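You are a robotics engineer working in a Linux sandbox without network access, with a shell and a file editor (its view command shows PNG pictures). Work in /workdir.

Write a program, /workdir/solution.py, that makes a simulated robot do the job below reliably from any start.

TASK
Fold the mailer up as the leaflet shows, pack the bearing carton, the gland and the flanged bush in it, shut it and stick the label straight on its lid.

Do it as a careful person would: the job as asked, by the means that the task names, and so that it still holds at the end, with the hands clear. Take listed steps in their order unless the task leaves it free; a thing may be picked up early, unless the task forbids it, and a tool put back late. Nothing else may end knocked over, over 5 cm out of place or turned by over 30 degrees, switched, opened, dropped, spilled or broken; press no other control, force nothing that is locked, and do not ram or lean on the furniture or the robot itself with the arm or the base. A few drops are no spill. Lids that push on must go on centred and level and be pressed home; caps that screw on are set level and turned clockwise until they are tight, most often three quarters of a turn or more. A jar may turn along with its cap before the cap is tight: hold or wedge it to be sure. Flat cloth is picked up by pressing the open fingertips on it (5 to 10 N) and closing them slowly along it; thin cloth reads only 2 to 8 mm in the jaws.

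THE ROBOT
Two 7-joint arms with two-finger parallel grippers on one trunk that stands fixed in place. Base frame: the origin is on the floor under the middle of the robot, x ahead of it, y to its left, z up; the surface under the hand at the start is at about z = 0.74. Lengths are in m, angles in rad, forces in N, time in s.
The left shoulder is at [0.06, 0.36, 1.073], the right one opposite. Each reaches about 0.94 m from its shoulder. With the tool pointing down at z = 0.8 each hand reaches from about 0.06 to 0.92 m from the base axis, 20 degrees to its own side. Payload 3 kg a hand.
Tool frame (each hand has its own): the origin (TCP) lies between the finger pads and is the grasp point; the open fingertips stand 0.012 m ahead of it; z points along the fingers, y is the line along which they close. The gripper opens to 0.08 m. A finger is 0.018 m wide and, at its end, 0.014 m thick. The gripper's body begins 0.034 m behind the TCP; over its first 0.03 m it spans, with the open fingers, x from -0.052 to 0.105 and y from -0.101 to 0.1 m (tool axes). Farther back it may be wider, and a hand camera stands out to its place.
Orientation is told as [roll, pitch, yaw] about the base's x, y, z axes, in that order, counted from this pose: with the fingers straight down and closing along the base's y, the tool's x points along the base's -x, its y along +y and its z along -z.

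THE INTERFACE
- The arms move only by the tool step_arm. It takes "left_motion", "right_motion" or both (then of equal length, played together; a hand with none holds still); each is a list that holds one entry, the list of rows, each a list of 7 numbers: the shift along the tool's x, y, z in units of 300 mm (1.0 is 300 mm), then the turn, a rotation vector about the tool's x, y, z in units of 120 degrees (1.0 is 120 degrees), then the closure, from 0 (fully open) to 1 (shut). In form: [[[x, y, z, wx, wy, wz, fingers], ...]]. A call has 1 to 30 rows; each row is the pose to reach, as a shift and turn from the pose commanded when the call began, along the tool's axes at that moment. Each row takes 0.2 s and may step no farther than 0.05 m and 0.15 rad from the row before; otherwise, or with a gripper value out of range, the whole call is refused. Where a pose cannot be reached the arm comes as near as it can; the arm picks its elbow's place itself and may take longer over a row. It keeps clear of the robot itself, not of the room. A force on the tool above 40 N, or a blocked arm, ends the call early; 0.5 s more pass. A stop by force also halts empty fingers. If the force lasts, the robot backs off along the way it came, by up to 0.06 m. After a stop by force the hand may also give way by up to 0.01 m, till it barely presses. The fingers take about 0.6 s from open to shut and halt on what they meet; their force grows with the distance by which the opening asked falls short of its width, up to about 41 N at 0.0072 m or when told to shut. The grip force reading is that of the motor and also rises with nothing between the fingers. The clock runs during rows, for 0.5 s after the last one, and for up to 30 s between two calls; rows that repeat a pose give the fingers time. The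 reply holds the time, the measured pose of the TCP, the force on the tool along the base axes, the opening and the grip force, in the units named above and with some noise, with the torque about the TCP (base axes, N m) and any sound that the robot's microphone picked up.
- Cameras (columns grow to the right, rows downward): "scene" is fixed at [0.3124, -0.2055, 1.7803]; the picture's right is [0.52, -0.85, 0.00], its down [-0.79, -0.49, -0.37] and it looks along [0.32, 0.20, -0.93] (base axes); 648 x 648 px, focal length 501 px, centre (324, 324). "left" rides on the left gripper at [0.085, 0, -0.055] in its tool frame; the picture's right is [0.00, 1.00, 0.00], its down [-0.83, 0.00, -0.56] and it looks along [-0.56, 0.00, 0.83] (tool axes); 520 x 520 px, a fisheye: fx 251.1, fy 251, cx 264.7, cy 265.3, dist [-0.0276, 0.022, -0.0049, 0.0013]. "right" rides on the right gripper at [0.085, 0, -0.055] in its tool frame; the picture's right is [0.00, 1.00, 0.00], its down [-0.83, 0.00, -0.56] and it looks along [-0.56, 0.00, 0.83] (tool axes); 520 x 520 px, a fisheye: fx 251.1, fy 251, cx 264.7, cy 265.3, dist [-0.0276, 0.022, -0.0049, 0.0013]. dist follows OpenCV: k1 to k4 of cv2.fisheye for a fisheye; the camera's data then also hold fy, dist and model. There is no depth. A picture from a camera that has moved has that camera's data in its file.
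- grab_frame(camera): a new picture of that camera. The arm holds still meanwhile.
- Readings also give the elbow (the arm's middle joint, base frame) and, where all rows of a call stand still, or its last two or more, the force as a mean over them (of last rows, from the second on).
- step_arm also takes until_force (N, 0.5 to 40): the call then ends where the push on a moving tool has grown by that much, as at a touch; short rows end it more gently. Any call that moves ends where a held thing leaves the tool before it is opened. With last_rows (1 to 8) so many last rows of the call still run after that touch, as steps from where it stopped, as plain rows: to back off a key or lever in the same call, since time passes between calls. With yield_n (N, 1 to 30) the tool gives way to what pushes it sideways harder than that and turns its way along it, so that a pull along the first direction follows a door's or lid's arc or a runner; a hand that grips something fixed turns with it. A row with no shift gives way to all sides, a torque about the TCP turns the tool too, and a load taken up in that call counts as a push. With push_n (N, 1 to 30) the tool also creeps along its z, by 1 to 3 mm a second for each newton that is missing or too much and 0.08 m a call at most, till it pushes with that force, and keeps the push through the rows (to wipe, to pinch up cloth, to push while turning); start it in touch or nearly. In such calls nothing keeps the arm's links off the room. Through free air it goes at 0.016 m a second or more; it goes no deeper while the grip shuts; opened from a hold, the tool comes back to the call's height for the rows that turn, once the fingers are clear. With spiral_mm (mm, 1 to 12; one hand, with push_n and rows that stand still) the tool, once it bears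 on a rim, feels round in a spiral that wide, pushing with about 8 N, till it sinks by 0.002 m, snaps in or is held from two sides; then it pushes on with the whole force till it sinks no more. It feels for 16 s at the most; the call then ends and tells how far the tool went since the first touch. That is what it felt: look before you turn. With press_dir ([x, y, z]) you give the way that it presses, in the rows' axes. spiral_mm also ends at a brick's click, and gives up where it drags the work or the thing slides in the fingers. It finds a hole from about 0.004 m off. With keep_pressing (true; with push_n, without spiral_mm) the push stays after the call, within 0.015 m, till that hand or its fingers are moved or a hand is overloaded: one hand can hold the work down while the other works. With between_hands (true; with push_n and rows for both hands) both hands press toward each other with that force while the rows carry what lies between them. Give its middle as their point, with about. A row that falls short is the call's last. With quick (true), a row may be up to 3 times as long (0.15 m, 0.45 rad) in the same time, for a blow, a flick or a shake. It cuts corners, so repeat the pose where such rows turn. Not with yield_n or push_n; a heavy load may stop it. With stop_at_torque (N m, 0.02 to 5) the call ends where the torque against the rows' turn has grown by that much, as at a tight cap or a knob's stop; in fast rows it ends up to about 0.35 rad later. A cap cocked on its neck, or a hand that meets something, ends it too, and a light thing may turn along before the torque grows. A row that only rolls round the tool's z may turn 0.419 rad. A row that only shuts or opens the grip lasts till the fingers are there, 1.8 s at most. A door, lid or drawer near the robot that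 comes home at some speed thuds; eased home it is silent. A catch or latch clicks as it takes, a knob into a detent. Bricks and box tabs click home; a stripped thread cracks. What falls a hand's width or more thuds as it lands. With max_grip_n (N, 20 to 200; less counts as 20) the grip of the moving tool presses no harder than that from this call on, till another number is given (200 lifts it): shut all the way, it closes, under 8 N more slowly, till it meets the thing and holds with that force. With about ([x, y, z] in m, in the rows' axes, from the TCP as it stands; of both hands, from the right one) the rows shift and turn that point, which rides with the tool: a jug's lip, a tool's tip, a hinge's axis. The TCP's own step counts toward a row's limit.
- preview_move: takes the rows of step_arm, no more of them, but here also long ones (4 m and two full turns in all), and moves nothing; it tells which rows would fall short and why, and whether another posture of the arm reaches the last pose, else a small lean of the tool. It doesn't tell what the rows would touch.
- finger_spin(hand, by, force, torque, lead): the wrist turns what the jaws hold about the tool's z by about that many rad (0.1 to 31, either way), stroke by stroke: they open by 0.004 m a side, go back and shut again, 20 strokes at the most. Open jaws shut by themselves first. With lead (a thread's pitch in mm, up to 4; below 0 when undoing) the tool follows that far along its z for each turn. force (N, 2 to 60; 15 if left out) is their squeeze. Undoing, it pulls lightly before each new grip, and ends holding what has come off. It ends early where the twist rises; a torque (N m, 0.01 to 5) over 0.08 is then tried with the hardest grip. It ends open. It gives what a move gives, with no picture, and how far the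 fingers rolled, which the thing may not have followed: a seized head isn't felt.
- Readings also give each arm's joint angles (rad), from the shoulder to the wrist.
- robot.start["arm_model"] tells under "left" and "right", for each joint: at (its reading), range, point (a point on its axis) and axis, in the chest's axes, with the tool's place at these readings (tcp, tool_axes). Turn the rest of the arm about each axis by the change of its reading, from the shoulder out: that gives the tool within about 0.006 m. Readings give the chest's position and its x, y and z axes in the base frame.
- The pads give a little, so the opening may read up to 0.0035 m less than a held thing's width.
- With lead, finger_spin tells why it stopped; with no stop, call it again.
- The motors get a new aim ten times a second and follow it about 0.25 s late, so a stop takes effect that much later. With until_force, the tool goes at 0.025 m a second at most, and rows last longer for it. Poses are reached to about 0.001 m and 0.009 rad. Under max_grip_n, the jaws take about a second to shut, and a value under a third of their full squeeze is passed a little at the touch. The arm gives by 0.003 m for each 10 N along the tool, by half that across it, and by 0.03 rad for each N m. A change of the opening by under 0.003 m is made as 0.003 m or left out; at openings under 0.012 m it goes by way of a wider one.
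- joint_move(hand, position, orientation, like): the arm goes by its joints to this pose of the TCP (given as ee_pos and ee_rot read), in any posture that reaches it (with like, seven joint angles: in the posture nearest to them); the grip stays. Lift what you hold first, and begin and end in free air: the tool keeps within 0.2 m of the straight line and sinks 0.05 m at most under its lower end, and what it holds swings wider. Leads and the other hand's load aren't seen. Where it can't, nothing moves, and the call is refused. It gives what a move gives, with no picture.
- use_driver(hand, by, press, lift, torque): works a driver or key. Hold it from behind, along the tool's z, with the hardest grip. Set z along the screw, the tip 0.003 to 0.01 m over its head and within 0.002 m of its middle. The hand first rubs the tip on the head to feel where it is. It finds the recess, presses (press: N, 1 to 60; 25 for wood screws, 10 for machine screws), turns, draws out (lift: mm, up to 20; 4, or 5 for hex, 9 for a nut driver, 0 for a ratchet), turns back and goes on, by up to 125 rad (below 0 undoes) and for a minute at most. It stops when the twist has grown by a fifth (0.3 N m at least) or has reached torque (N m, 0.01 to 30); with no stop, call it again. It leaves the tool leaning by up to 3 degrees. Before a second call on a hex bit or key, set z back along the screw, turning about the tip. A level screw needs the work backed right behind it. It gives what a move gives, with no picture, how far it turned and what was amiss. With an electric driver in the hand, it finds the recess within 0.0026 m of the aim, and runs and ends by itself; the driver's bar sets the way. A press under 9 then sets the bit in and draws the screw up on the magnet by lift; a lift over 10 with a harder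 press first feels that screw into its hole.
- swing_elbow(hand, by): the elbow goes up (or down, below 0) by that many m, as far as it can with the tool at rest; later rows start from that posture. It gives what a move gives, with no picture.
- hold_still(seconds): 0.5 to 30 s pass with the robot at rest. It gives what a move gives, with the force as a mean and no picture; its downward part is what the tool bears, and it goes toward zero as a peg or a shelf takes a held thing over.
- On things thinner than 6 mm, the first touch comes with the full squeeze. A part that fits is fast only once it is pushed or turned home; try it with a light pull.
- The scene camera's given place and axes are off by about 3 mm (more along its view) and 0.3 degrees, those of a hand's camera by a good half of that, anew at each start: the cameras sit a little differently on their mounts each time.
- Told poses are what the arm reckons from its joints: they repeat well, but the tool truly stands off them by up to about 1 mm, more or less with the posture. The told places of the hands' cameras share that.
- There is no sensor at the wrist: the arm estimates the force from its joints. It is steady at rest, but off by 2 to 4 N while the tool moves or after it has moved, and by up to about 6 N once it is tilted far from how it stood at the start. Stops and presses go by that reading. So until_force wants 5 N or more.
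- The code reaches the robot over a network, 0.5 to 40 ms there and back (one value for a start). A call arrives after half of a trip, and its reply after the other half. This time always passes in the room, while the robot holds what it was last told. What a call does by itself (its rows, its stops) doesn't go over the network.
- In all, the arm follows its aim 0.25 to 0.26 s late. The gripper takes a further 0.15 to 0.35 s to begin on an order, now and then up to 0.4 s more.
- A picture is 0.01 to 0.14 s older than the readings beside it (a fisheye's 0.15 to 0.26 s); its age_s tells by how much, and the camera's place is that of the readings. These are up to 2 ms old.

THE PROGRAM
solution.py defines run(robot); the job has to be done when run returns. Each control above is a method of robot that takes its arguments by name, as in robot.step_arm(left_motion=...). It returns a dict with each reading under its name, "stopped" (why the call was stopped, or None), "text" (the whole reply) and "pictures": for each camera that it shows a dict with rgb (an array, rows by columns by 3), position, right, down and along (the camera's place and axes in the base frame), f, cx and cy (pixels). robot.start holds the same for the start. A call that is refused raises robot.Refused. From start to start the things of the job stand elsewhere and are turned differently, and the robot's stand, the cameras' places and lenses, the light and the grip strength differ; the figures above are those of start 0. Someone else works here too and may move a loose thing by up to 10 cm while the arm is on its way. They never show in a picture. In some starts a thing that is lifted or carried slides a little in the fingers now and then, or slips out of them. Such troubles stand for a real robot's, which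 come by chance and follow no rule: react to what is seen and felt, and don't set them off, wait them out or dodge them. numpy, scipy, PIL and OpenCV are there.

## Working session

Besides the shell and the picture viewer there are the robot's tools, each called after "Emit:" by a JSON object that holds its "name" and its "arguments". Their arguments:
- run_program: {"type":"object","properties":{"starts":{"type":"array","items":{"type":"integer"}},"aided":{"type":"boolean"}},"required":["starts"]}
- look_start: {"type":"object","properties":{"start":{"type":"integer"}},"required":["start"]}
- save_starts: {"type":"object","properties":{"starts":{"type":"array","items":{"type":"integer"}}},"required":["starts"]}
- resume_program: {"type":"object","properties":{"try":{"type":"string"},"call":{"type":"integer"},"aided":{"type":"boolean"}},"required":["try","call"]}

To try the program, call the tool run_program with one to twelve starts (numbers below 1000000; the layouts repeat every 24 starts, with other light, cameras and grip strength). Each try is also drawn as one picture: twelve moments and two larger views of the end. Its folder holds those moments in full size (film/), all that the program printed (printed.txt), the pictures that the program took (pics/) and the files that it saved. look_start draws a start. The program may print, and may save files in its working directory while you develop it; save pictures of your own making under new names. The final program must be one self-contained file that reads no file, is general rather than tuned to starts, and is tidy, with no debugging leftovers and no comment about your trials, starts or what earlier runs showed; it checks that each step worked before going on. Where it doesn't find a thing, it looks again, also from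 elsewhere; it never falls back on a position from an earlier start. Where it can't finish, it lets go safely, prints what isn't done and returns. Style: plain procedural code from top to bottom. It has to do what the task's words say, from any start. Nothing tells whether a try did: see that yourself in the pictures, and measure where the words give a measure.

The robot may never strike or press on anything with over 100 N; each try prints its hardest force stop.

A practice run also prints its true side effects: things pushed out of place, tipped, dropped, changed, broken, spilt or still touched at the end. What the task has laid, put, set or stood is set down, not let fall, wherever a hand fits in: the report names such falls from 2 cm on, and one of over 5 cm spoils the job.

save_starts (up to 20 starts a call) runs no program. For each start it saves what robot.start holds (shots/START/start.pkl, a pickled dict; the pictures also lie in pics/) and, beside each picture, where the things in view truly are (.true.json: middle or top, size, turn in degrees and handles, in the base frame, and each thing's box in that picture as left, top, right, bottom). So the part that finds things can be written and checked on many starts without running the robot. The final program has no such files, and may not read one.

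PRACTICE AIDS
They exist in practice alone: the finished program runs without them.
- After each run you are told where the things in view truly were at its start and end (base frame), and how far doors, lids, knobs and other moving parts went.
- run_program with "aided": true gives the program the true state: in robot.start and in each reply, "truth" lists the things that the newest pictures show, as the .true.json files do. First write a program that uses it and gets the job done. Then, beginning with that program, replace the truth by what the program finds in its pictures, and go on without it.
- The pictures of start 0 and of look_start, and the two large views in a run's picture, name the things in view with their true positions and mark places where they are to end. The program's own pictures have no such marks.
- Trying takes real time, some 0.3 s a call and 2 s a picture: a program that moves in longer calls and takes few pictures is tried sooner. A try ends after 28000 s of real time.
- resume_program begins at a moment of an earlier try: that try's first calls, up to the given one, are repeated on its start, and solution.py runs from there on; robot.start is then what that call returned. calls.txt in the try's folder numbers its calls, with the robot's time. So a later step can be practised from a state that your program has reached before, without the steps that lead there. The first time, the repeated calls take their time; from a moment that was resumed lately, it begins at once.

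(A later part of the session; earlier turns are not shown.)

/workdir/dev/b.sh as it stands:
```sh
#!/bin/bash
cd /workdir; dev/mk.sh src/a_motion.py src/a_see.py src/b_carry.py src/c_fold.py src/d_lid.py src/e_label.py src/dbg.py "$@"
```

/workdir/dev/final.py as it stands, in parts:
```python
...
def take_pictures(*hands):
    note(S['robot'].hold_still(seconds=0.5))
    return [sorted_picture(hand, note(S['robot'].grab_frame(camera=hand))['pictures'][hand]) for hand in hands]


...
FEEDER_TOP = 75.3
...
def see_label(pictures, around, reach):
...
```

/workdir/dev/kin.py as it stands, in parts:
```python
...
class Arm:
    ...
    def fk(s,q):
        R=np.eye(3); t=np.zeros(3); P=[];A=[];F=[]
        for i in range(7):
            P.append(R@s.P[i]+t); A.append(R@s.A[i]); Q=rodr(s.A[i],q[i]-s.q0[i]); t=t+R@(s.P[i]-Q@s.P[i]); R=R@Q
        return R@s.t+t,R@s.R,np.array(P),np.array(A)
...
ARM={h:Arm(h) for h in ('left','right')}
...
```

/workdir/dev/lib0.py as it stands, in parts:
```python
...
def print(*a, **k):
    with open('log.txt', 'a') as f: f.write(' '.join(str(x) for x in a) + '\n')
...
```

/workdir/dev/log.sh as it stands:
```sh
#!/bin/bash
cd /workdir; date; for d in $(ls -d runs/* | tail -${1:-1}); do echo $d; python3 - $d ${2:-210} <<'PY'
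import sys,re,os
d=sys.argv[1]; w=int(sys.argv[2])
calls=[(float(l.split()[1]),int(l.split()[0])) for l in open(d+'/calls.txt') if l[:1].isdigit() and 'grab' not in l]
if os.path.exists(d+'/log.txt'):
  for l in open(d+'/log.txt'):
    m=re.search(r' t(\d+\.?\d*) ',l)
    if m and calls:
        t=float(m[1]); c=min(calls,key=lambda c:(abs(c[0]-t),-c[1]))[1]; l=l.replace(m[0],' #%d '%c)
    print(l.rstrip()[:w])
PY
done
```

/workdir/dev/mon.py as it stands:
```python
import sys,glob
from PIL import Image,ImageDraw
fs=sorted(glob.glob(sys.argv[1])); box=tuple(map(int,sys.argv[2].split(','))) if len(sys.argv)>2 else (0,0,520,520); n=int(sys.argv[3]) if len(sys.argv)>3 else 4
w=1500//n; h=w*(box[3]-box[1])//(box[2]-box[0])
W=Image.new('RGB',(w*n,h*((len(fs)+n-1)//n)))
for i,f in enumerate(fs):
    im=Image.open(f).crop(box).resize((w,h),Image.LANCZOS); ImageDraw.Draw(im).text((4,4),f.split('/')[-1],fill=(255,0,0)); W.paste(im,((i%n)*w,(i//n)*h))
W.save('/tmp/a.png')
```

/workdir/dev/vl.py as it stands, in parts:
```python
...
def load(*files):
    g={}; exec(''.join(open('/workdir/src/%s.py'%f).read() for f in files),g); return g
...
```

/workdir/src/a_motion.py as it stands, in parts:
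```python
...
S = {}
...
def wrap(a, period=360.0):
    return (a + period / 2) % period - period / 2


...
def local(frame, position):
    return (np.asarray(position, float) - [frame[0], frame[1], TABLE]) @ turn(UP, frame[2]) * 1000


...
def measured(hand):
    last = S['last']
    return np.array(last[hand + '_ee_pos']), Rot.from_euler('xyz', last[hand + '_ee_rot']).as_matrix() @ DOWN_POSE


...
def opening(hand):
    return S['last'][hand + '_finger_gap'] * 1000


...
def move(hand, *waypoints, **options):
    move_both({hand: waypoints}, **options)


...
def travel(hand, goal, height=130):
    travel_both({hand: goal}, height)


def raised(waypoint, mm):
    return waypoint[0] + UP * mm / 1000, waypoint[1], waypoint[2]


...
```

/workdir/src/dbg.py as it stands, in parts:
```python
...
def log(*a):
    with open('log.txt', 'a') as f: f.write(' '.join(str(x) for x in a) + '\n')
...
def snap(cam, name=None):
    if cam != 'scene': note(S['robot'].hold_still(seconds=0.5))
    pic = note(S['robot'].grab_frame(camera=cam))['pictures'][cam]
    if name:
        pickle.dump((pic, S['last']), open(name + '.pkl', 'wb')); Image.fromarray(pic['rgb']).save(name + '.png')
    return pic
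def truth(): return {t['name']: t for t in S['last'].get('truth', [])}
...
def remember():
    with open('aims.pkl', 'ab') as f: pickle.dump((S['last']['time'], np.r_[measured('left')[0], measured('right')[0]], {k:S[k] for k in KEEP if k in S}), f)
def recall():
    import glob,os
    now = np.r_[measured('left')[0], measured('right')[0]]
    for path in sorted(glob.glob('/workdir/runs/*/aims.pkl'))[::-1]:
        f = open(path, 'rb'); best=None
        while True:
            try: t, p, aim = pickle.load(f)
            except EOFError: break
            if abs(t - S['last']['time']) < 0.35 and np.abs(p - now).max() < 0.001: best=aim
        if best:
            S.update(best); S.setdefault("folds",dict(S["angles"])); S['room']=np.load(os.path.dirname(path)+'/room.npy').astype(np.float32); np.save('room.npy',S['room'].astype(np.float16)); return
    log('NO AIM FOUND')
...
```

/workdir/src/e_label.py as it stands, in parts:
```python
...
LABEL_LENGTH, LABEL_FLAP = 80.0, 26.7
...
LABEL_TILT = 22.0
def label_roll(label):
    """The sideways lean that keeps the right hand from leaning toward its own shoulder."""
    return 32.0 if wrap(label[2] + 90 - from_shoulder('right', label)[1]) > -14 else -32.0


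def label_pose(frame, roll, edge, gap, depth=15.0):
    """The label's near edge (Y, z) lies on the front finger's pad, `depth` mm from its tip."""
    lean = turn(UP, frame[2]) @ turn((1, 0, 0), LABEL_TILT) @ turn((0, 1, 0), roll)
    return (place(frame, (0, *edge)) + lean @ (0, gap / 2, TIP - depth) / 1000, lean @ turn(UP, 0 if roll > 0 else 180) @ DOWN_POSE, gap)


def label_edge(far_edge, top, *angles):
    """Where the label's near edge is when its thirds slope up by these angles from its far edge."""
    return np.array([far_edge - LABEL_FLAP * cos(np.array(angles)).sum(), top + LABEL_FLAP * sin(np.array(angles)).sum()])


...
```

Emit:
{"name": "resume_program", "arguments": {"try": "107_start52", "call": 306, "aided": true}}

```text
start 52: the program ran to its end; ended at 536 s after 41 calls; force stops 0; side effects: none; picture: runs/109_start52/film.png
truly, at the start (base frame, m): mailer middle [0.451, -0.084, 0.741], turned -91.0 degrees; bearing carton middle [0.571, 0.138, 0.748], turned 106.0 degrees; mailer inside top [0.455, -0.084, 0.743], turned -91.0 degrees; gland middle [0.397, 0.25, 0.748], turned 152.0 degrees; flanged bush middle [0.311, 0.153, 0.749], turned 173.0 degrees; label middle [0.534, -0.365, 0.815], turned -95.0 degrees; label feeder middle [0.576, -0.369, 0.777], turned -95.0 degrees; mailer right back ear middle [0.539, -0.207, 0.741], turned to 0.0 degrees (shut 90.0, open 0.0); mailer right inner wall middle [0.447, -0.286, 0.741], turned to 0.0 degrees (shut 90.0, open 0.0); mailer right wall top middle [0.447, -0.25, 0.741], turned to 0.0 degrees (shut 90.0, open 0.0); mailer right outer wall middle [0.448, -0.215, 0.741], turned to -0.0 degrees (shut 90.0, open 0.0); mailer right lid wing middle [0.631,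 -0.199, 0.741], turned to 0.0 degrees (shut 90.0, open 0.0); mailer back wall middle [0.543, -0.086, 0.741], turned to -0.0 degrees (shut 90.0, open 0.0); mailer right front ear middle [0.358, -0.203, 0.741], turned to -0.0 degrees (shut 90.0, open 0.0); mailer lid middle [0.633, -0.088, 0.741], turned to -0.0 degrees (shut 90.0, open 0.0); mailer tuck flap middle [0.719, -0.09, 0.741], turned to -0.0 degrees (shut 90.0, open 0.0)
truly, at the end (base frame, m): mailer middle [0.474, 0.094, 0.741], turned -90.0 degrees; label middle [0.477, 0.093, 0.808], turned -90.0 degrees; mailer left wall top middle [0.475, 0.19, 0.807], turned to 89.0 degrees (shut 90.0, open 0.0); mailer lid middle [0.475, 0.094, 0.806], turned to 89.6 degrees (shut 90.0, open 0.0); mailer front wall middle [0.415, 0.095, 0.774], turned to 89.3 degrees (shut 90.0, open 0.0); mailer left lid wing middle [0.475, 0.181, 0.782], turned to 90.3 degrees (shut 90.0, open 0.0); mailer left outer wall middle [0.475, 0.193, 0.774], turned to 89.6 degrees (shut 90.0, open 0.0); mailer left inner wall middle [0.475, 0.186, 0.775], turned to 90.4 degrees (shut 90.0, open 0.0); mailer left front ear middle [0.442, 0.19, 0.773], turned to 89.5 degrees (shut 90.0, open 0.0); mailer right wall top middle [0.474, -0.001, 0.807], turned to 88.4 degrees (shut 90.0, open 0.0); mailer back wall middle [0.533, 0.094, 0.774], turned to 90.8 degrees (shut 90.0, open 0.0); mailer right inner wall middle [0.474, 0.003, 0.775], turned to 90.9 degrees (shut 90.0, open 0.0); mailer right outer wall middle [0.474, -0.004, 0.774], turned to 89.6 degrees (shut 90.0, open 0.0)
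truly, parts that move: mailer right back ear turns from 90 (shut) to 0 (open) degrees: 0 at the start, 0 to 0 on the way, 0 at the end; mailer right inner wall turns from 90 (shut) to 0 (open) degrees: 0 at the start, 0 to 90.9 on the way, 90.9 at the end; mailer right wall top turns from 90 (shut) to 0 (open) degrees: 0 at the start, 0 to 88.4 on the way, 88.4 at the end; mailer right outer wall turns from 90 (shut) to 0 (open) degrees: -0 at the start, -0 to 89.6 on the way, 89.6 at the end; mailer right lid wing turns from 90 (shut) to 0 (open) degrees: 0 at the start, 0 to 0 on the way, 0 at the end; mailer back wall turns from 90 (shut) to 0 (open) degrees: -0 at the start, -0 to 91.1 on the way, 90.8 at the end; mailer right front ear turns from 90 (shut) to 0 (open) degrees: -0 at the start, -0 to -0 on the way, -0 at the end; mailer lid turns from 90 (shut) to 0 (open) degrees: -0 at the start, -0 to 91.3 on the way, 89.6 at the end
The mailer is folded, packed, shut and labelled.
```

```bash
cd /workdir && dev/log.sh 1; python3 dev/mon.py "$(ls -d runs/* | tail -1)/L_*.png" 150,70,390,270 5
```

```text
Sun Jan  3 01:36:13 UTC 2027
runs/109_start52
10 #310 g0.6 [ 0.7  1.4 -1.2] ([1.1, 34.4, 107.0], 0.3, 81, [0.808, 0.887])
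11 #313 g0.6 [ 3.   1.2 -1.2] ([1.1, 27.4, 105.0], 0.3, 74, [0.807, 0.883])
12 #316 g0.6 [ 2.4  1.  -1.4] ([1.1, 20.4, 97.0], 0.3, 53, [0.807, 0.867])
13 #319 g0.6 [ 3.2  0.3 -0.8] ([2.0, 17.1, 87.0], 0.5, 31, [0.806, 0.848])
14 #322 g0.6 [ 2.1  1.8 -1.3] ([1.1, 15.1, 81.0], 0.6, 5, [0.806, 0.836])
22 #325 g0.6 [ 1.6  2.5 -1.1] ([1.1, 15.0, 80.0], 0.6, 1, [0.806, 0.833])
24 #328 g0.6 [1.  1.7 2.3] ([0.9, 15.1, 79.0], 0.5, 2, [0.805, 0.832])
26 #331 g0.6 [0.8 1.6 3.4] ([0.9, 15.1, 79.0], 0.5, 2, [0.805, 0.832])
30 #334 g0.6 [ 2.4  1.2 -2. ] ([1.9, 15.1, 81.0], 0.5, 6, [0.806, 0.836])
31 #337 g30.6 [ 1.7  1.4 -1.8] ([1.3, 11.6, 87.0], 0.3, 38, [0.808, 0.847])
41 #340 g30.6 [ 2.   0.9 -0.3] ([1.4, 6.6, 81.0], 0.3, 19, [0.808, 0.835])
42 #343 g30.6 [ 2.1  1.6 -0.9] ([1.4, 2.6, 68.0], 0.3, 0, [0.807, 0.808])
43 #346 g30.6 [ 2.3  2.5 -0.9] ([1.4, 2.6, 68.0], 0.3, 0, [0.807, 0.808])
== STAGE done, 0 left #346 M(0.6 4.9 -0.1)
```

View /tmp/a.png

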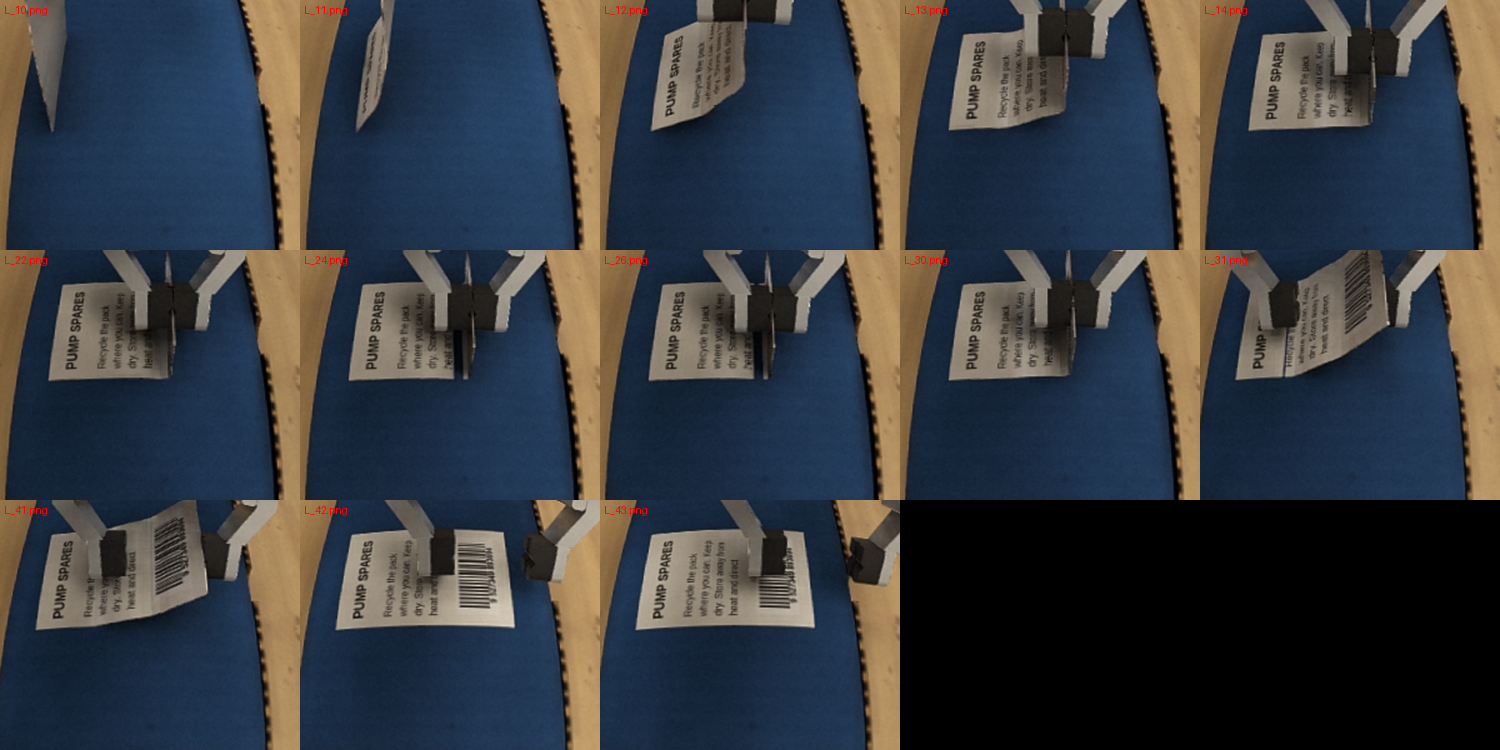

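```bash
cd /workdir && tail -12 runs/107_start59/log.txt | cut -c1-140 | head -6; sed -n 278,295p runs/107_start59/calls.txt | tr '\n' ';'; grep -h "^edge" runs/10[0-7]*/log.txt runs/09*/log.txt | awk '{print $2,$3,$4,$5,$6}' | sort | uniq | head -30
```

```text
parts [('b', 0, -6, 11, 0), ('g', -51, -29, 11, 0), ('f', 50, -26, 12, 0)]
== STAGE done, 1 left t468.1 M(0.1 -0.8 -0.2) 
v35 label 1.00 [   0.755   -0.337 -114.814] err(-0.6 0.9 0.2)
share 0.603125
label taken t490.8 g0.0 ([431.1, 259.5, 75.0], -22.3, 0, [0.815, 0.815]) 91.2
v37 r t496.5 fit 1 err(0.1 -0.6 0.1) moved 1.2 lw=95/91 rw=95/103 
278 468.1 s grab_frame;279 470.7 s step_arm;280 473.6 s step_arm;281 474.6 s hold_still;282 474.6 s grab_frame;283 477.5 s step_arm;284 479.2 s step_arm;285 480.9 s step_arm;286 482.6 s step_arm;287 484.7 s step_arm;288 485.6 s step_arm;289 486.7 s step_arm;290 488.0 s step_arm;291 488.8 s step_arm;292 489.8 s hold_still;293 489.8 s grab_frame;294 490.8 s hold_still;295 490.8 s grab_frame;0.194 work [ 0.385 0.09
0.202 work [ 0.385 0.09
0.202 work [ 0.46 0.22
0.252 work [ 0.465 0.09
0.254 work [ 0.465 0.09
0.254 work [ 0.47 0.09
0.300 work [ 0.48 0.09
0.302 work [ 0.465 0.09
0.302 work [ 0.48 0.09
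0.304 work [ 0.48 0.09
0.350 work [ 0.48 0.09
0.352 work [ 0.48 0.09
0.400 work [ 0.515 0.12
0.402 work [ 0.52 0.09
0.402 work [ 0.52 0.11
0.402 work [ 0.52 0.12
0.402 work [ 0.52 0.16
0.402 work [ 0.525 0.15
0.452 work [ 0.57 0.09
```

```bash
cd /workdir && cat > src/t2.py <<'E'

def stand_clear(): pass
def lb(tag,F):
    snap('right','L_'+tag); t=truth().get('label'); T=truth().get('label feeder')
    log(tag,'t%.1f'%S['last']['time'],'g%.1f'%opening('right'),np.round(local(F,measured('right')[0]),1),np.round(local(F,S['aim']['right'][0]),1),t and (np.round(local(F,t['centre']),1).tolist(),round(float(wrap(t['yaw']-F[2])),1),t['tilt'],t['foot_top_z']),T and np.round(local(F,T['centre']),1)); remember()
def FIRST():
    label=(0.755,-0.337,-114.8); label=see_label(take_pictures('right'), label, 0.03); hand='right'
    roll = label_roll(label)
    def lifting(angle, gap=70, depth=15, clear=0):
        return label_pose(label, roll, label_edge(LABEL_LENGTH / 2 - clear, FEEDER_TOP, angle, 0, 0), gap, depth)
    upright = 90 - LABEL_TILT
    travel(hand, raised(lifting(0, clear=14), 30), 170); lb('0',label)
    move(hand, lifting(0, 70, 24, 10), step=8); lb('1',label)
    move(hand, lifting(0, 70, 24, 3), step=8); lb('2',label)
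    for i,a in enumerate((0,10,20,30,40,55,68)): move(hand, lifting(a), step=4); lb('3%d'%i,label)
E
dev/b.sh src/t2.py; sed -i 's/^def recall():/def recall(slack=0.35):/' src/dbg.py
```

```text
(no output)
```

Emit:
{"name": "resume_program", "arguments": {"try": "107_start59", "call": 282, "aided": true}}

```text
start 59: the program ran to its end; ended at 499 s after 32 calls; force stops 1, the hardest at 40 N; side effects: sp label is still touched; picture: runs/110_start59/film.png
truly, at the start (base frame, m): mailer middle [0.63, 0.079, 0.741], turned -158.0 degrees; bearing carton middle [0.641, 0.389, 0.748], turned 103.0 degrees; mailer inside top [0.631, 0.076, 0.743], turned -158.0 degrees; gland middle [0.74, 0.455, 0.748], turned -9.0 degrees; flanged bush middle [0.472, 0.231, 0.749], turned -69.0 degrees; label middle [0.754, -0.337, 0.815], turned -115.0 degrees; mailer right lid wing middle [0.594, -0.131, 0.741], turned to 0.0 degrees (shut 90.0, open 0.0); mailer front wall middle [0.596, 0.164, 0.741], turned to 0.0 degrees (shut 90.0, open 0.0); mailer right back ear middle [0.551, -0.049, 0.741], turned to 0.0 degrees (shut 90.0, open 0.0); mailer left front ear middle [0.709, 0.208, 0.741], turned to -0.0 degrees (shut 90.0, open 0.0); mailer lid middle [0.697, -0.089, 0.741], turned to -0.0 degrees (shut 90.0, open 0.0); mailer tuck flap middle [0.729, -0.169, 0.741], turned to -0.0 degrees (shut 90.0, open 0.0); mailer right front ear middle [0.484, 0.118, 0.741], turned to -0.0 degrees (shut 90.0, open 0.0); mailer back wall middle [0.664, -0.006, 0.741], turned to -0.0 degrees (shut 90.0, open 0.0); mailer right outer wall middle [0.508, 0.031, 0.741], turned to -0.0 degrees (shut 90.0, open 0.0); mailer right wall top middle [0.475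, 0.017, 0.741], turned to 0.0 degrees (shut 90.0, open 0.0)
truly, at the end (base frame, m): mailer middle [0.524, 0.092, 0.741], turned -92.0 degrees; bearing carton middle [0.518, 0.092, 0.751], turned 88.0 degrees; mailer inside top [0.528, 0.091, 0.743], turned -92.0 degrees; gland middle [0.497, 0.143, 0.751], turned -32.0 degrees; flanged bush middle [0.496, 0.042, 0.752], turned -54.0 degrees; label middle [0.761, -0.34, 0.828], turned -115.0 degrees; label feeder middle [0.793, -0.355, 0.777], turned -115.0 degrees; mailer left wall top middle [0.527, 0.187, 0.807], turned to 89.1 degrees (shut 90.0, open 0.0); mailer left front ear middle [0.494, 0.188, 0.773], turned to 89.5 degrees (shut 90.0, open 0.0); mailer left outer wall middle [0.527, 0.19, 0.774], turned to 89.6 degrees (shut 90.0, open 0.0); mailer left inner wall middle [0.527, 0.183, 0.775], turned to 90.3 degrees (shut 90.0, open 0.0); mailer left lid wing middle [0.528, 0.178, 0.78], turned to 90.7 degrees (shut 90.0, open 0.0); mailer left back ear middle [0.559, 0.186, 0.772], turned to 89.5 degrees (shut 90.0, open 0.0); mailer lid middle [0.524, 0.092, 0.804], turned to 91.2 degrees (shut 90.0, open 0.0); leaflet middle [1.006, -0.036, 0.873], turned -97.0 degrees; mailer front wall middle [0.465, 0.093, 0.774], turned to 89.2 degrees (shut 90.0, open 0.0)
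truly, parts that move: mailer right lid wing turns from 90 (shut) to 0 (open) degrees: 0 at the start, 0 to 172 on the way, 103.2 at the end; mailer front wall turns from 90 (shut) to 0 (open) degrees: 0 at the start, 0 to 141.3 on the way, 89.2 at the end; mailer right back ear turns from 90 (shut) to 0 (open) degrees: 0 at the start, 0 to 172 on the way, 89.5 at the end; mailer left front ear turns from 90 (shut) to 0 (open) degrees: -0 at the start, -1.1 to 167.7 on the way, 89.5 at the end; mailer lid turns from 90 (shut) to 0 (open) degrees: -0 at the start, -2.2 to 91.2 on the way, 91.2 at the end; mailer tuck flap turns from 90 (shut) to 0 (open) degrees: -0 at the start, -0 to 111.2 on the way, 88.4 at the end; mailer right front ear turns from 90 (shut) to 0 (open) degrees: -0 at the start, -12.7 to 170.9 on the way, 89.5 at the end; mailer back wall turns from 90 (shut) to 0 (open) degrees: -0 at the start, -0 to 91.2 on the way, 91.1 at the end
The mailer is folded, packed, shut and labelled.
```

```bash
cd /workdir && dev/log.sh 1; python3 dev/mon.py "$(ls -d runs/* | tail -1)/L_*.png" 110,200,420,460 5
```

```text
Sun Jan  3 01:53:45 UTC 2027
runs/110_start59
v01 label 1.00 [   0.755   -0.337 -114.846] err(-0.6 0.5 0.2)
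0 #286 g69.6 [  0.9 -21.3 115.7] [  1.6 -20.7 116.1] ([0.6, -0.5, 75.0], -0.2, 0, [0.815, 0.816]) [ 0.5 42.5 37. ]
1 #289 g69.6 [  5.4 -14.2  78.6] [  6.4 -13.8  79. ] ([0.6, -0.5, 75.0], -0.2, 0, [0.815, 0.816]) [ 0.5 42.5 37. ]
2 #292 g69.6 [ 5.7 -7.6 78.9] [ 6.4 -6.8 79. ] ([0.6, -0.5, 75.0], -0.2, 0, [0.815, 0.816]) [ 0.5 42.5 37. ]
30 #295 g69.6 [ 0.9 -7.  85.4] [ 1.6 -6.7 86.1] ([0.6, -0.5, 75.0], -0.2, 0, [0.815, 0.816]) [ 0.5 42.5 37. ]
31 #298 g69.6 [ 1.1 -6.9 90.1] [ 1.6 -6.3 90.7] ([0.6, -0.5, 77.0], -0.2, 0, [0.815, 0.819]) [ 0.5 42.5 37. ]
32 #301 g69.6 [ 0.9 -5.6 94.9] [ 1.6 -5.1 95.2] ([0.6, -0.5, 80.0], -0.2, 0, [0.815, 0.825]) [ 0.5 42.5 37. ]
33 #304 g69.6 [ 0.8 -3.4 99. ] [ 1.6 -3.1 99.4] ([1.1, 0.8, 82.0], -0.2, 0, [0.815, 0.829]) [ 0.5 42.5 37. ]
34 #307 g69.6 [  1.   -0.7 102.9] [  1.6  -0.4 103.2] ([0.6, 1.7, 84.0], -0.2, 0, [0.815, 0.833]) [ 0.5 42.5 37. ]
35 #310 g69.6 [  1.1   4.4 107.9] [  1.6   4.7 107.9] ([0.3, 4.9, 87.0], -0.2, 0, [0.815, 0.838]) [ 0.5 42.5 37. ]
36 #313 g69.6 [  1.3   9.6 110.6] [  1.6  10.  110.8] ([0.3, 7.1, 88.0], -0.2, 0, [0.815, 0.841]) [ 0.5 42.5 37. ]
== STAGE done, 0 left #313 M(0.1 -0.5 -0.1)
```

View /tmp/a.png

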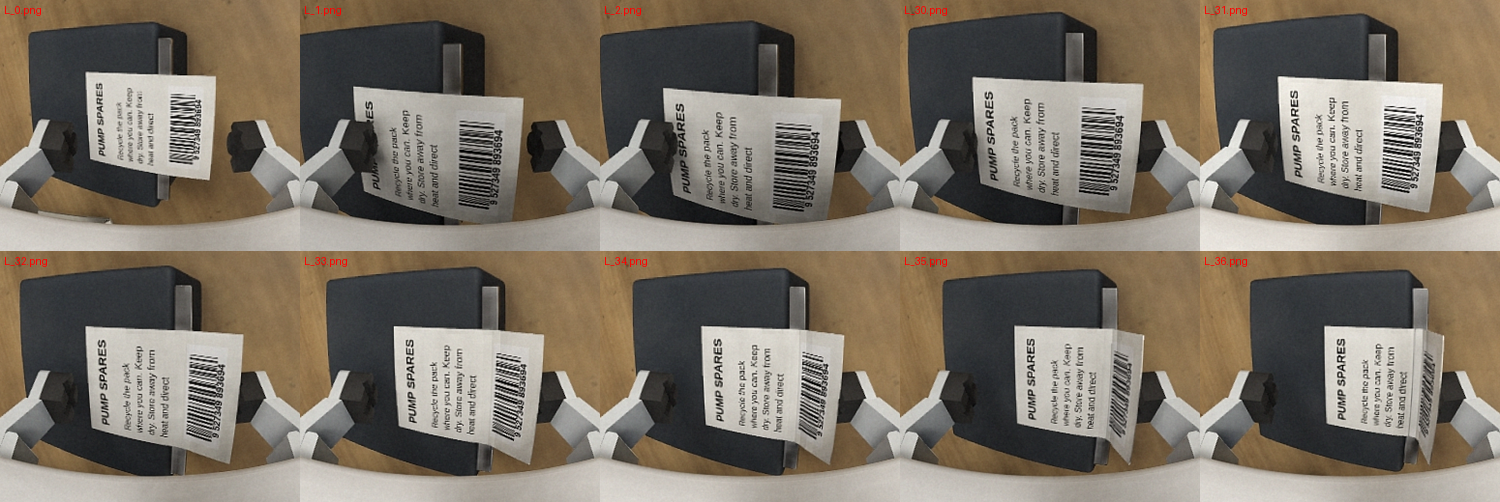

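```bash
cd /workdir && cat > src/t2.py <<'E'

def stand_clear(): pass
def FIRST():
    F=(0.755,-0.337,-114.8)
    snap('right','L_a'); t=truth().get('label')
    log('now','t%.1f'%S['last']['time'],'g%.1f'%opening('right'),np.round(local(F,measured('right')[0]),1),t and (np.round(local(F,t['centre']),1).tolist(),round(float(wrap(t['yaw']-F[2])),1),t['tilt'],t['foot_top_z']))
def resumed(steps):
    S.update(room=np.zeros(3),frame=(0.52,0.09,-90)); return [('first',FIRST)]
E
dev/b.sh src/t2.py
```

```text
(no output)
```

Emit:
{"name": "resume_program", "arguments": {"try": "107_start59", "call": 286, "aided": true}}

```text
start 59: the program ran to its end; ended at 484 s after 2 calls; force stops 0; side effects: sp label is still touched; picture: runs/111_start59/film.png
truly, at the start (base frame, m): mailer middle [0.63, 0.079, 0.741], turned -158.0 degrees; bearing carton middle [0.641, 0.389, 0.748], turned 103.0 degrees; mailer inside top [0.631, 0.076, 0.743], turned -158.0 degrees; gland middle [0.74, 0.455, 0.748], turned -9.0 degrees; flanged bush middle [0.472, 0.231, 0.749], turned -69.0 degrees; label middle [0.754, -0.337, 0.815], turned -115.0 degrees; mailer right lid wing middle [0.594, -0.131, 0.741], turned to 0.0 degrees (shut 90.0, open 0.0); mailer front wall middle [0.596, 0.164, 0.741], turned to 0.0 degrees (shut 90.0, open 0.0); mailer right back ear middle [0.551, -0.049, 0.741], turned to 0.0 degrees (shut 90.0, open 0.0); mailer left front ear middle [0.709, 0.208, 0.741], turned to -0.0 degrees (shut 90.0, open 0.0); mailer lid middle [0.697, -0.089, 0.741], turned to -0.0 degrees (shut 90.0, open 0.0); mailer tuck flap middle [0.729, -0.169, 0.741], turned to -0.0 degrees (shut 90.0, open 0.0); mailer right front ear middle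 [0.484, 0.118, 0.741], turned to -0.0 degrees (shut 90.0, open 0.0); mailer back wall middle [0.664, -0.006, 0.741], turned to -0.0 degrees (shut 90.0, open 0.0); mailer right outer wall middle [0.508, 0.031, 0.741], turned to -0.0 degrees (shut 90.0, open 0.0); mailer right wall top middle [0.475, 0.017, 0.741], turned to 0.0 degrees (shut 90.0, open 0.0)
truly, at the end (base frame, m): mailer middle [0.524, 0.092, 0.741], turned -92.0 degrees; label middle [0.761, -0.34, 0.828], turned -115.0 degrees; label feeder middle [0.793, -0.355, 0.777], turned -115.0 degrees; mailer left wall top middle [0.527, 0.187, 0.807], turned to 89.1 degrees (shut 90.0, open 0.0); mailer left outer wall middle [0.527, 0.19, 0.774], turned to 89.6 degrees (shut 90.0, open 0.0); mailer left inner wall middle [0.527, 0.183, 0.775], turned to 90.3 degrees (shut 90.0, open 0.0); mailer left lid wing middle [0.528, 0.178, 0.78], turned to 90.7 degrees (shut 90.0, open 0.0); mailer lid middle [0.524, 0.092, 0.804], turned to 91.2 degrees (shut 90.0, open 0.0); leaflet middle [1.006, -0.036, 0.873], turned -97.0 degrees; mailer front wall middle [0.465, 0.093, 0.774], turned to 89.2 degrees (shut 90.0, open 0.0); mailer back wall middle [0.582, 0.09, 0.774], turned to 91.1 degrees (shut 90.0, open 0.0); mailer right wall top middle [0.521, -0.004, 0.807], turned to 89.0 degrees (shut 90.0, open 0.0); mailer right outer wall middle [0.521, -0.007, 0.774], turned to 89.6 degrees (shut 90.0, open 0.0); mailer right inner wall middle [0.521, 0.0, 0.775], turned to 90.4 degrees (shut 90.0, open 0.0)
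truly, parts that move: mailer right lid wing turns from 90 (shut) to 0 (open) degrees: 0 at the start, 0 to 0 on the way, 0 at the end; mailer front wall turns from 90 (shut) to 0 (open) degrees: 0 at the start, 0 to 89.2 on the way, 89.2 at the end; mailer right back ear turns from 90 (shut) to 0 (open) degrees: 0 at the start, 0 to 0 on the way, 0 at the end; mailer left front ear turns from 90 (shut) to 0 (open) degrees: -0 at the start, -0 to -0 on the way, -0 at the end; mailer lid turns from 90 (shut) to 0 (open) degrees: -0 at the start, -0 to 91.2 on the way, 91.2 at the end; mailer tuck flap turns from 90 (shut) to 0 (open) degrees: -0 at the start, -0 to -0 on the way, -0 at the end; mailer right front ear turns from 90 (shut) to 0 (open) degrees: -0 at the start, -0 to -0 on the way, -0 at the end; mailer back wall turns from 90 (shut) to 0 (open) degrees: -0 at the start, -0 to 91.1 on the way, 91.1 at the end
The mailer is folded, packed, shut and labelled.
```

```bash
cd /workdir && dev/log.sh 1
```

```text
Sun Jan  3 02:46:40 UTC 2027
runs/111_start59
now #287 g69.6 [  0.4   9.4 110.3] ([0.2, 6.7, 88.0], -0.2, 0, [0.815, 0.841])
== STAGE done, 0 left #287 M(-1.5 4.0 -1.8)
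```

```bash
cd /workdir && for s in 55 57 58; do grep -E "^STOP|^again|^taken|^trouble" runs/107_start$s/log.txt | tail -5 | cut -c1-420; echo; done; python3 - <<'E'
import pickle
p,l=pickle.load(open('/workdir/runs/107_start57/trouble.pkl','rb'))
print({k:v for k,v in l.items() if 'elbow' in k or 'ee_pos' in k})
E
python3 -c "
from PIL import Image
W=Image.new('RGB',(1296,648))
for i,s in enumerate((57,58)): W.paste(Image.open(f'/workdir/runs/107_start{s}/trouble.png'),(648*i,0))
W.save('/tmp/a.png')"
```

```text
taken t421.9 L(-76.8 -61.0 52.4) F(0 1 2) g2.8 R(239.5 -25.5 231.7) F(0 1 0) g80.1 M(-0.6 -0.9 0.0) 
STOP out of reach ['ar as the arm can: row 4 (row 4: joint 5, 6 at its end (1 is at the shoulder); short by 0.003 m and 0.07 rad)'] [[1.084, -0.686, -1.225, 2.532, -0.768, 1.035, 0.405], [0.712, 0.724, 0.218, 1.534, 2.855, -0.578, 1.929]]
trouble t524.5 L(-338.1 -25.9 242.7) F(1 1 2) g80.1 R(0.2 -20.6 119.3) F(-0 -0 0) g0.0 M(-1.2 3.1 0.0) 
STOP out of reach ['ar as the arm can: row 7 (row 7: joint 5, 6 at its end (1 is at the shoulder); short by 0.014 m and 0.017 rad)'] [[1.084, -0.686, -1.225, 2.532, -0.768, 1.035, 0.405], [0.7, 0.644, 0.229, 1.604, 2.861, -0.572, 1.93]]
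STOP out of reach ['ar as the arm can: row 1 (row 1: joint 5, 6 at its end (1 is at the shoulder); short by 0.033 m and 0.017 rad)'] [[1.07, -0.696, -1.197, 2.522, -0.756, 1.059, 0.4], [0.698, 0.623, 0.23, 1.616, 2.861, -0.576, 1.932]]

STOP stopped in row 8 (right hand): the force on the tool passed its limit at 40 N (the reading [] [[-0.295, -0.377, 0.199, 2.738, 0.103, 0.777, -0.185], [0.562, 0.504, 0.569, 2.29, -0.592, 0.494, 0.042]]
again fw 88.1 bw 0.5 t135.2 L(-42.1 112.2 17.6) F(3 -0 18) g79.7 R(75.7 -57.6 53.9) F(-3 1 1) g2.9 M(1.4 2.1 0.5) 
taken t142.6 L(-76.1 -58.7 52.7) F(0 -1 2) g2.9 R(76.3 -58.7 52.7) F(-2 -0 -0) g2.9 M(2.6 0.3 -0.0) 
STOP out of reach ['ar as the arm can: row 1 (row 1: the arm would meet the other arm; short by 0.004 m and 0.0 rad)'] [[-0.08, 0.182, 0.347, 2.817, 0.745, 0.15, -2.046], [0.237, 0.468, 0.716, 2.115, -0.367, 0.553, -0.391]]
trouble t145.9 L(-76.3 -58.6 52.7) F(1 0 -0) g2.9 R(77.1 -58.2 156.0) F(-3 -1 -0) g29.9 M(2.2 0.7 0.2) 

again fw 88.7 bw 0.0 t146.3 L(-41.3 111.2 17.2) F(-1 -4 13) g79.9 R(75.3 -57.5 54.6) F(-3 2 2) g2.9 M(1.1 1.8 0.6) 
taken t153.4 L(-76.6 -59.8 53.0) F(-1 -1 2) g2.9 R(75.6 -59.6 54.6) F(-1 -1 4) g2.9 M(1.9 -0.2 -0.0) 
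STOP out of reach ['ar as the arm can: row 1 (row 1: the arm would meet the other arm; short by 0.01 m and 0.0 rad)'] [[0.93, 0.337, -0.522, 2.574, 1.035, 0.375, -2.131], [-0.042, 0.522, 0.853, 2.135, -0.482, 0.576, -0.452]]
trouble t156.5 L(-76.7 -59.7 53.2) F(-0 -1 1) g2.9 R(76.3 -59.1 151.8) F(-1 0 0) g29.9 M(2.1 -0.2 -0.1) 

{'left_ee_pos': [0.4031, 0.2899, 0.7927], 'left_elbow': [0.195, 0.3431, 1.3701], 'right_ee_pos': [0.4035, 0.1365, 0.896], 'right_elbow': [0.2399, -0.261, 1.3269]}
```

View /tmp/a.png

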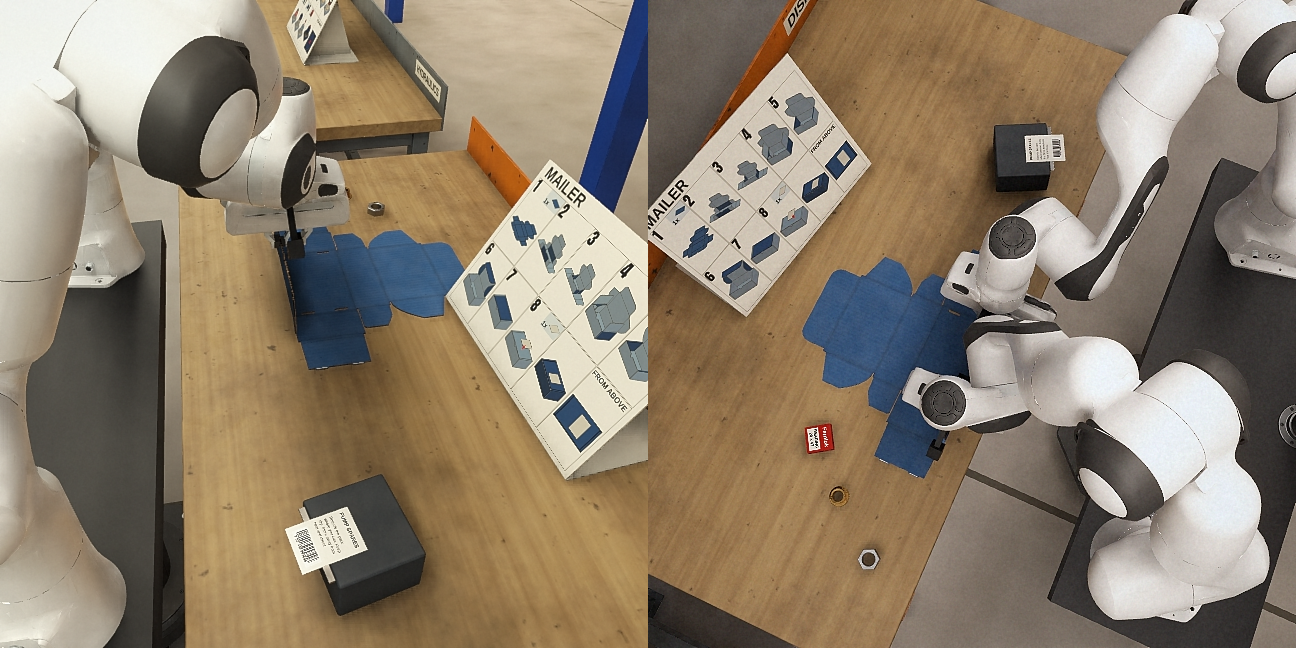

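```bash
cd /workdir && cat > /tmp/w.py <<'E'
import sys; sys.path.insert(0,'/workdir/dev')
import kin,numpy as np
for ql,qr in ([[-0.08, 0.182, 0.347, 2.817, 0.745, 0.15, -2.046], [0.237, 0.468, 0.716, 2.115, -0.367, 0.553, -0.391]],[[0.93, 0.337, -0.522, 2.574, 1.035, 0.375, -2.131], [-0.042, 0.522, 0.853, 2.135, -0.482, 0.576, -0.452]]):
    for h,q in (('left',ql),('right',qr)):
        t,R,P,A=kin.ARM[h].fk(np.array(q)); print(h,'tcp',np.round(t,3),'elbow',np.round(P[3],3),'wrist',np.round(P[5],3),'ax6',np.round(A[5],2),'j7',np.round(P[6],3))
E
python3 /tmp/w.py; grep -h "meet the other" runs/09*/log.txt runs/10*/log.txt | cut -c1-150 | head; grep -E "^STOP|^held|^over|^again|ATTEMPT" runs/107_start57/log.txt | cut -c1-200
```

```text
left tcp [0.403 0.29  0.793] elbow [0.195 0.343 1.37 ] wrist [0.325 0.285 1.003] ax6 [-0.46  0.88 -0.15] j7 [0.403 0.306 0.891]
right tcp [0.403 0.137 0.896] elbow [ 0.24  -0.261  1.327] wrist [0.369 0.021 1.086] ax6 [-0.92  0.38  0.07] j7 [0.403 0.12  0.995]
left tcp [0.461 0.232 0.793] elbow [0.196 0.247 1.348] wrist [0.386 0.222 1.005] ax6 [-0.52  0.84 -0.14] j7 [0.461 0.249 0.891]
right tcp [0.46  0.079 0.891] elbow [ 0.267 -0.306  1.32 ] wrist [ 0.421 -0.035  1.081] ax6 [-0.9   0.43  0.07] j7 [0.46  0.061 0.99 ]
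STOP out of reach ['ar as the arm can: row 2 (row 2: the arm would meet the other arm; short by 0.012 m and 0.105 rad)'] [[0.377, 0.518, 0.581, 1.972,
STOP out of reach ['ar as the arm can: row 3 (row 3: the arm would meet the other arm; short by 0.011 m and 0.0 rad)'] [[0.257, 0.213, -0.248, 2.07, 0
STOP out of reach ['ar as the arm can: row 1 (row 1: the arm would meet the other arm; short by 0.018 m and 0.0 rad)'] [[-0.314, 0.098, 0.972, 2.768, 
STOP out of reach ['r as the arm can: row 2 (row 2: the arm would meet the other arm; short by 0.027 m and 0.105 rad)', 'ar as the arm can: row 2 (row
STOP out of reach ['r as the arm can: row 3 (row 3: the arm would meet the other arm; short by 0.014 m and 0.0 rad)'] [[0.857, 0.347, -0.183, 2.145, 0
STOP out of reach ['ar as the arm can: row 5 (row 5: the arm would meet the other arm; short by 0.002 m and 0.07 rad)'] [[-1.585, -0.457, 2.389, 2.667
STOP out of reach ['ar as the arm can: row 1 (row 1: the arm would meet the other arm; short by 0.028 m and 0.0 rad)'] [[1.801, 0.384, -0.939, 2.758, 
STOP out of reach ['ar as the arm can: row 3 (row 3: the arm would meet the other arm; short by 0.005 m and 0.0 rad)'] [[0.019, 0.672, 0.403, 2.162, 0
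STOP out of reach ['ar as the arm can: row 1 (row 1: the arm would meet the other arm; short by 0.004 m and 0.0 rad)'] [[-0.08, 0.182, 0.347, 2.817, 0
STOP out of reach ['ar as the arm can: row 1 (row 1: the arm would meet the other arm; short by 0.01 m and 0.0 rad)'] [[0.93, 0.337, -0.522, 2.574, 1.
STOP stopped in row 3 (right hand): the force on the tool passed its limit at 40 N (the reading [] [[-0.295, -0.377, 0.199, 2.738, 0.103, 0.777, -0.185], [0.422, 0.33, 0.581, 2.576, -0.607, 0.333, -0.
STOP stopped in row 8 (right hand): the force on the tool passed its limit at 40 N (the reading [] [[-0.295, -0.377, 0.199, 2.738, 0.103, 0.777, -0.185], [0.562, 0.504, 0.569, 2.29, -0.592, 0.494, 0.0
held fw 88.9 bw 0.0 t126.3 L(-41.1 110.6 17.6) F(4 -4 20) g79.7 R(70.4 -60.3 61.9) F(-4 -1 4) g2.5 M(1.3 -0.0 0.1) 
over fw 142.7 bw 0.0 t131.2 L(-42.2 112.2 17.6) F(3 0 17) g79.7 R(72.5 0.9 45.1) F(1 -8 12) g41.8 M(1.4 2.1 0.5) 
again fw 88.1 bw 0.5 t135.2 L(-42.1 112.2 17.6) F(3 -0 18) g79.7 R(75.7 -57.6 53.9) F(-3 1 1) g2.9 M(1.4 2.1 0.5) 
STOP out of reach ['ar as the arm can: row 1 (row 1: the arm would meet the other arm; short by 0.004 m and 0.0 rad)'] [[-0.08, 0.182, 0.347, 2.817, 0.745, 0.15, -2.046], [0.237, 0.468, 0.716, 2.115, 
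```

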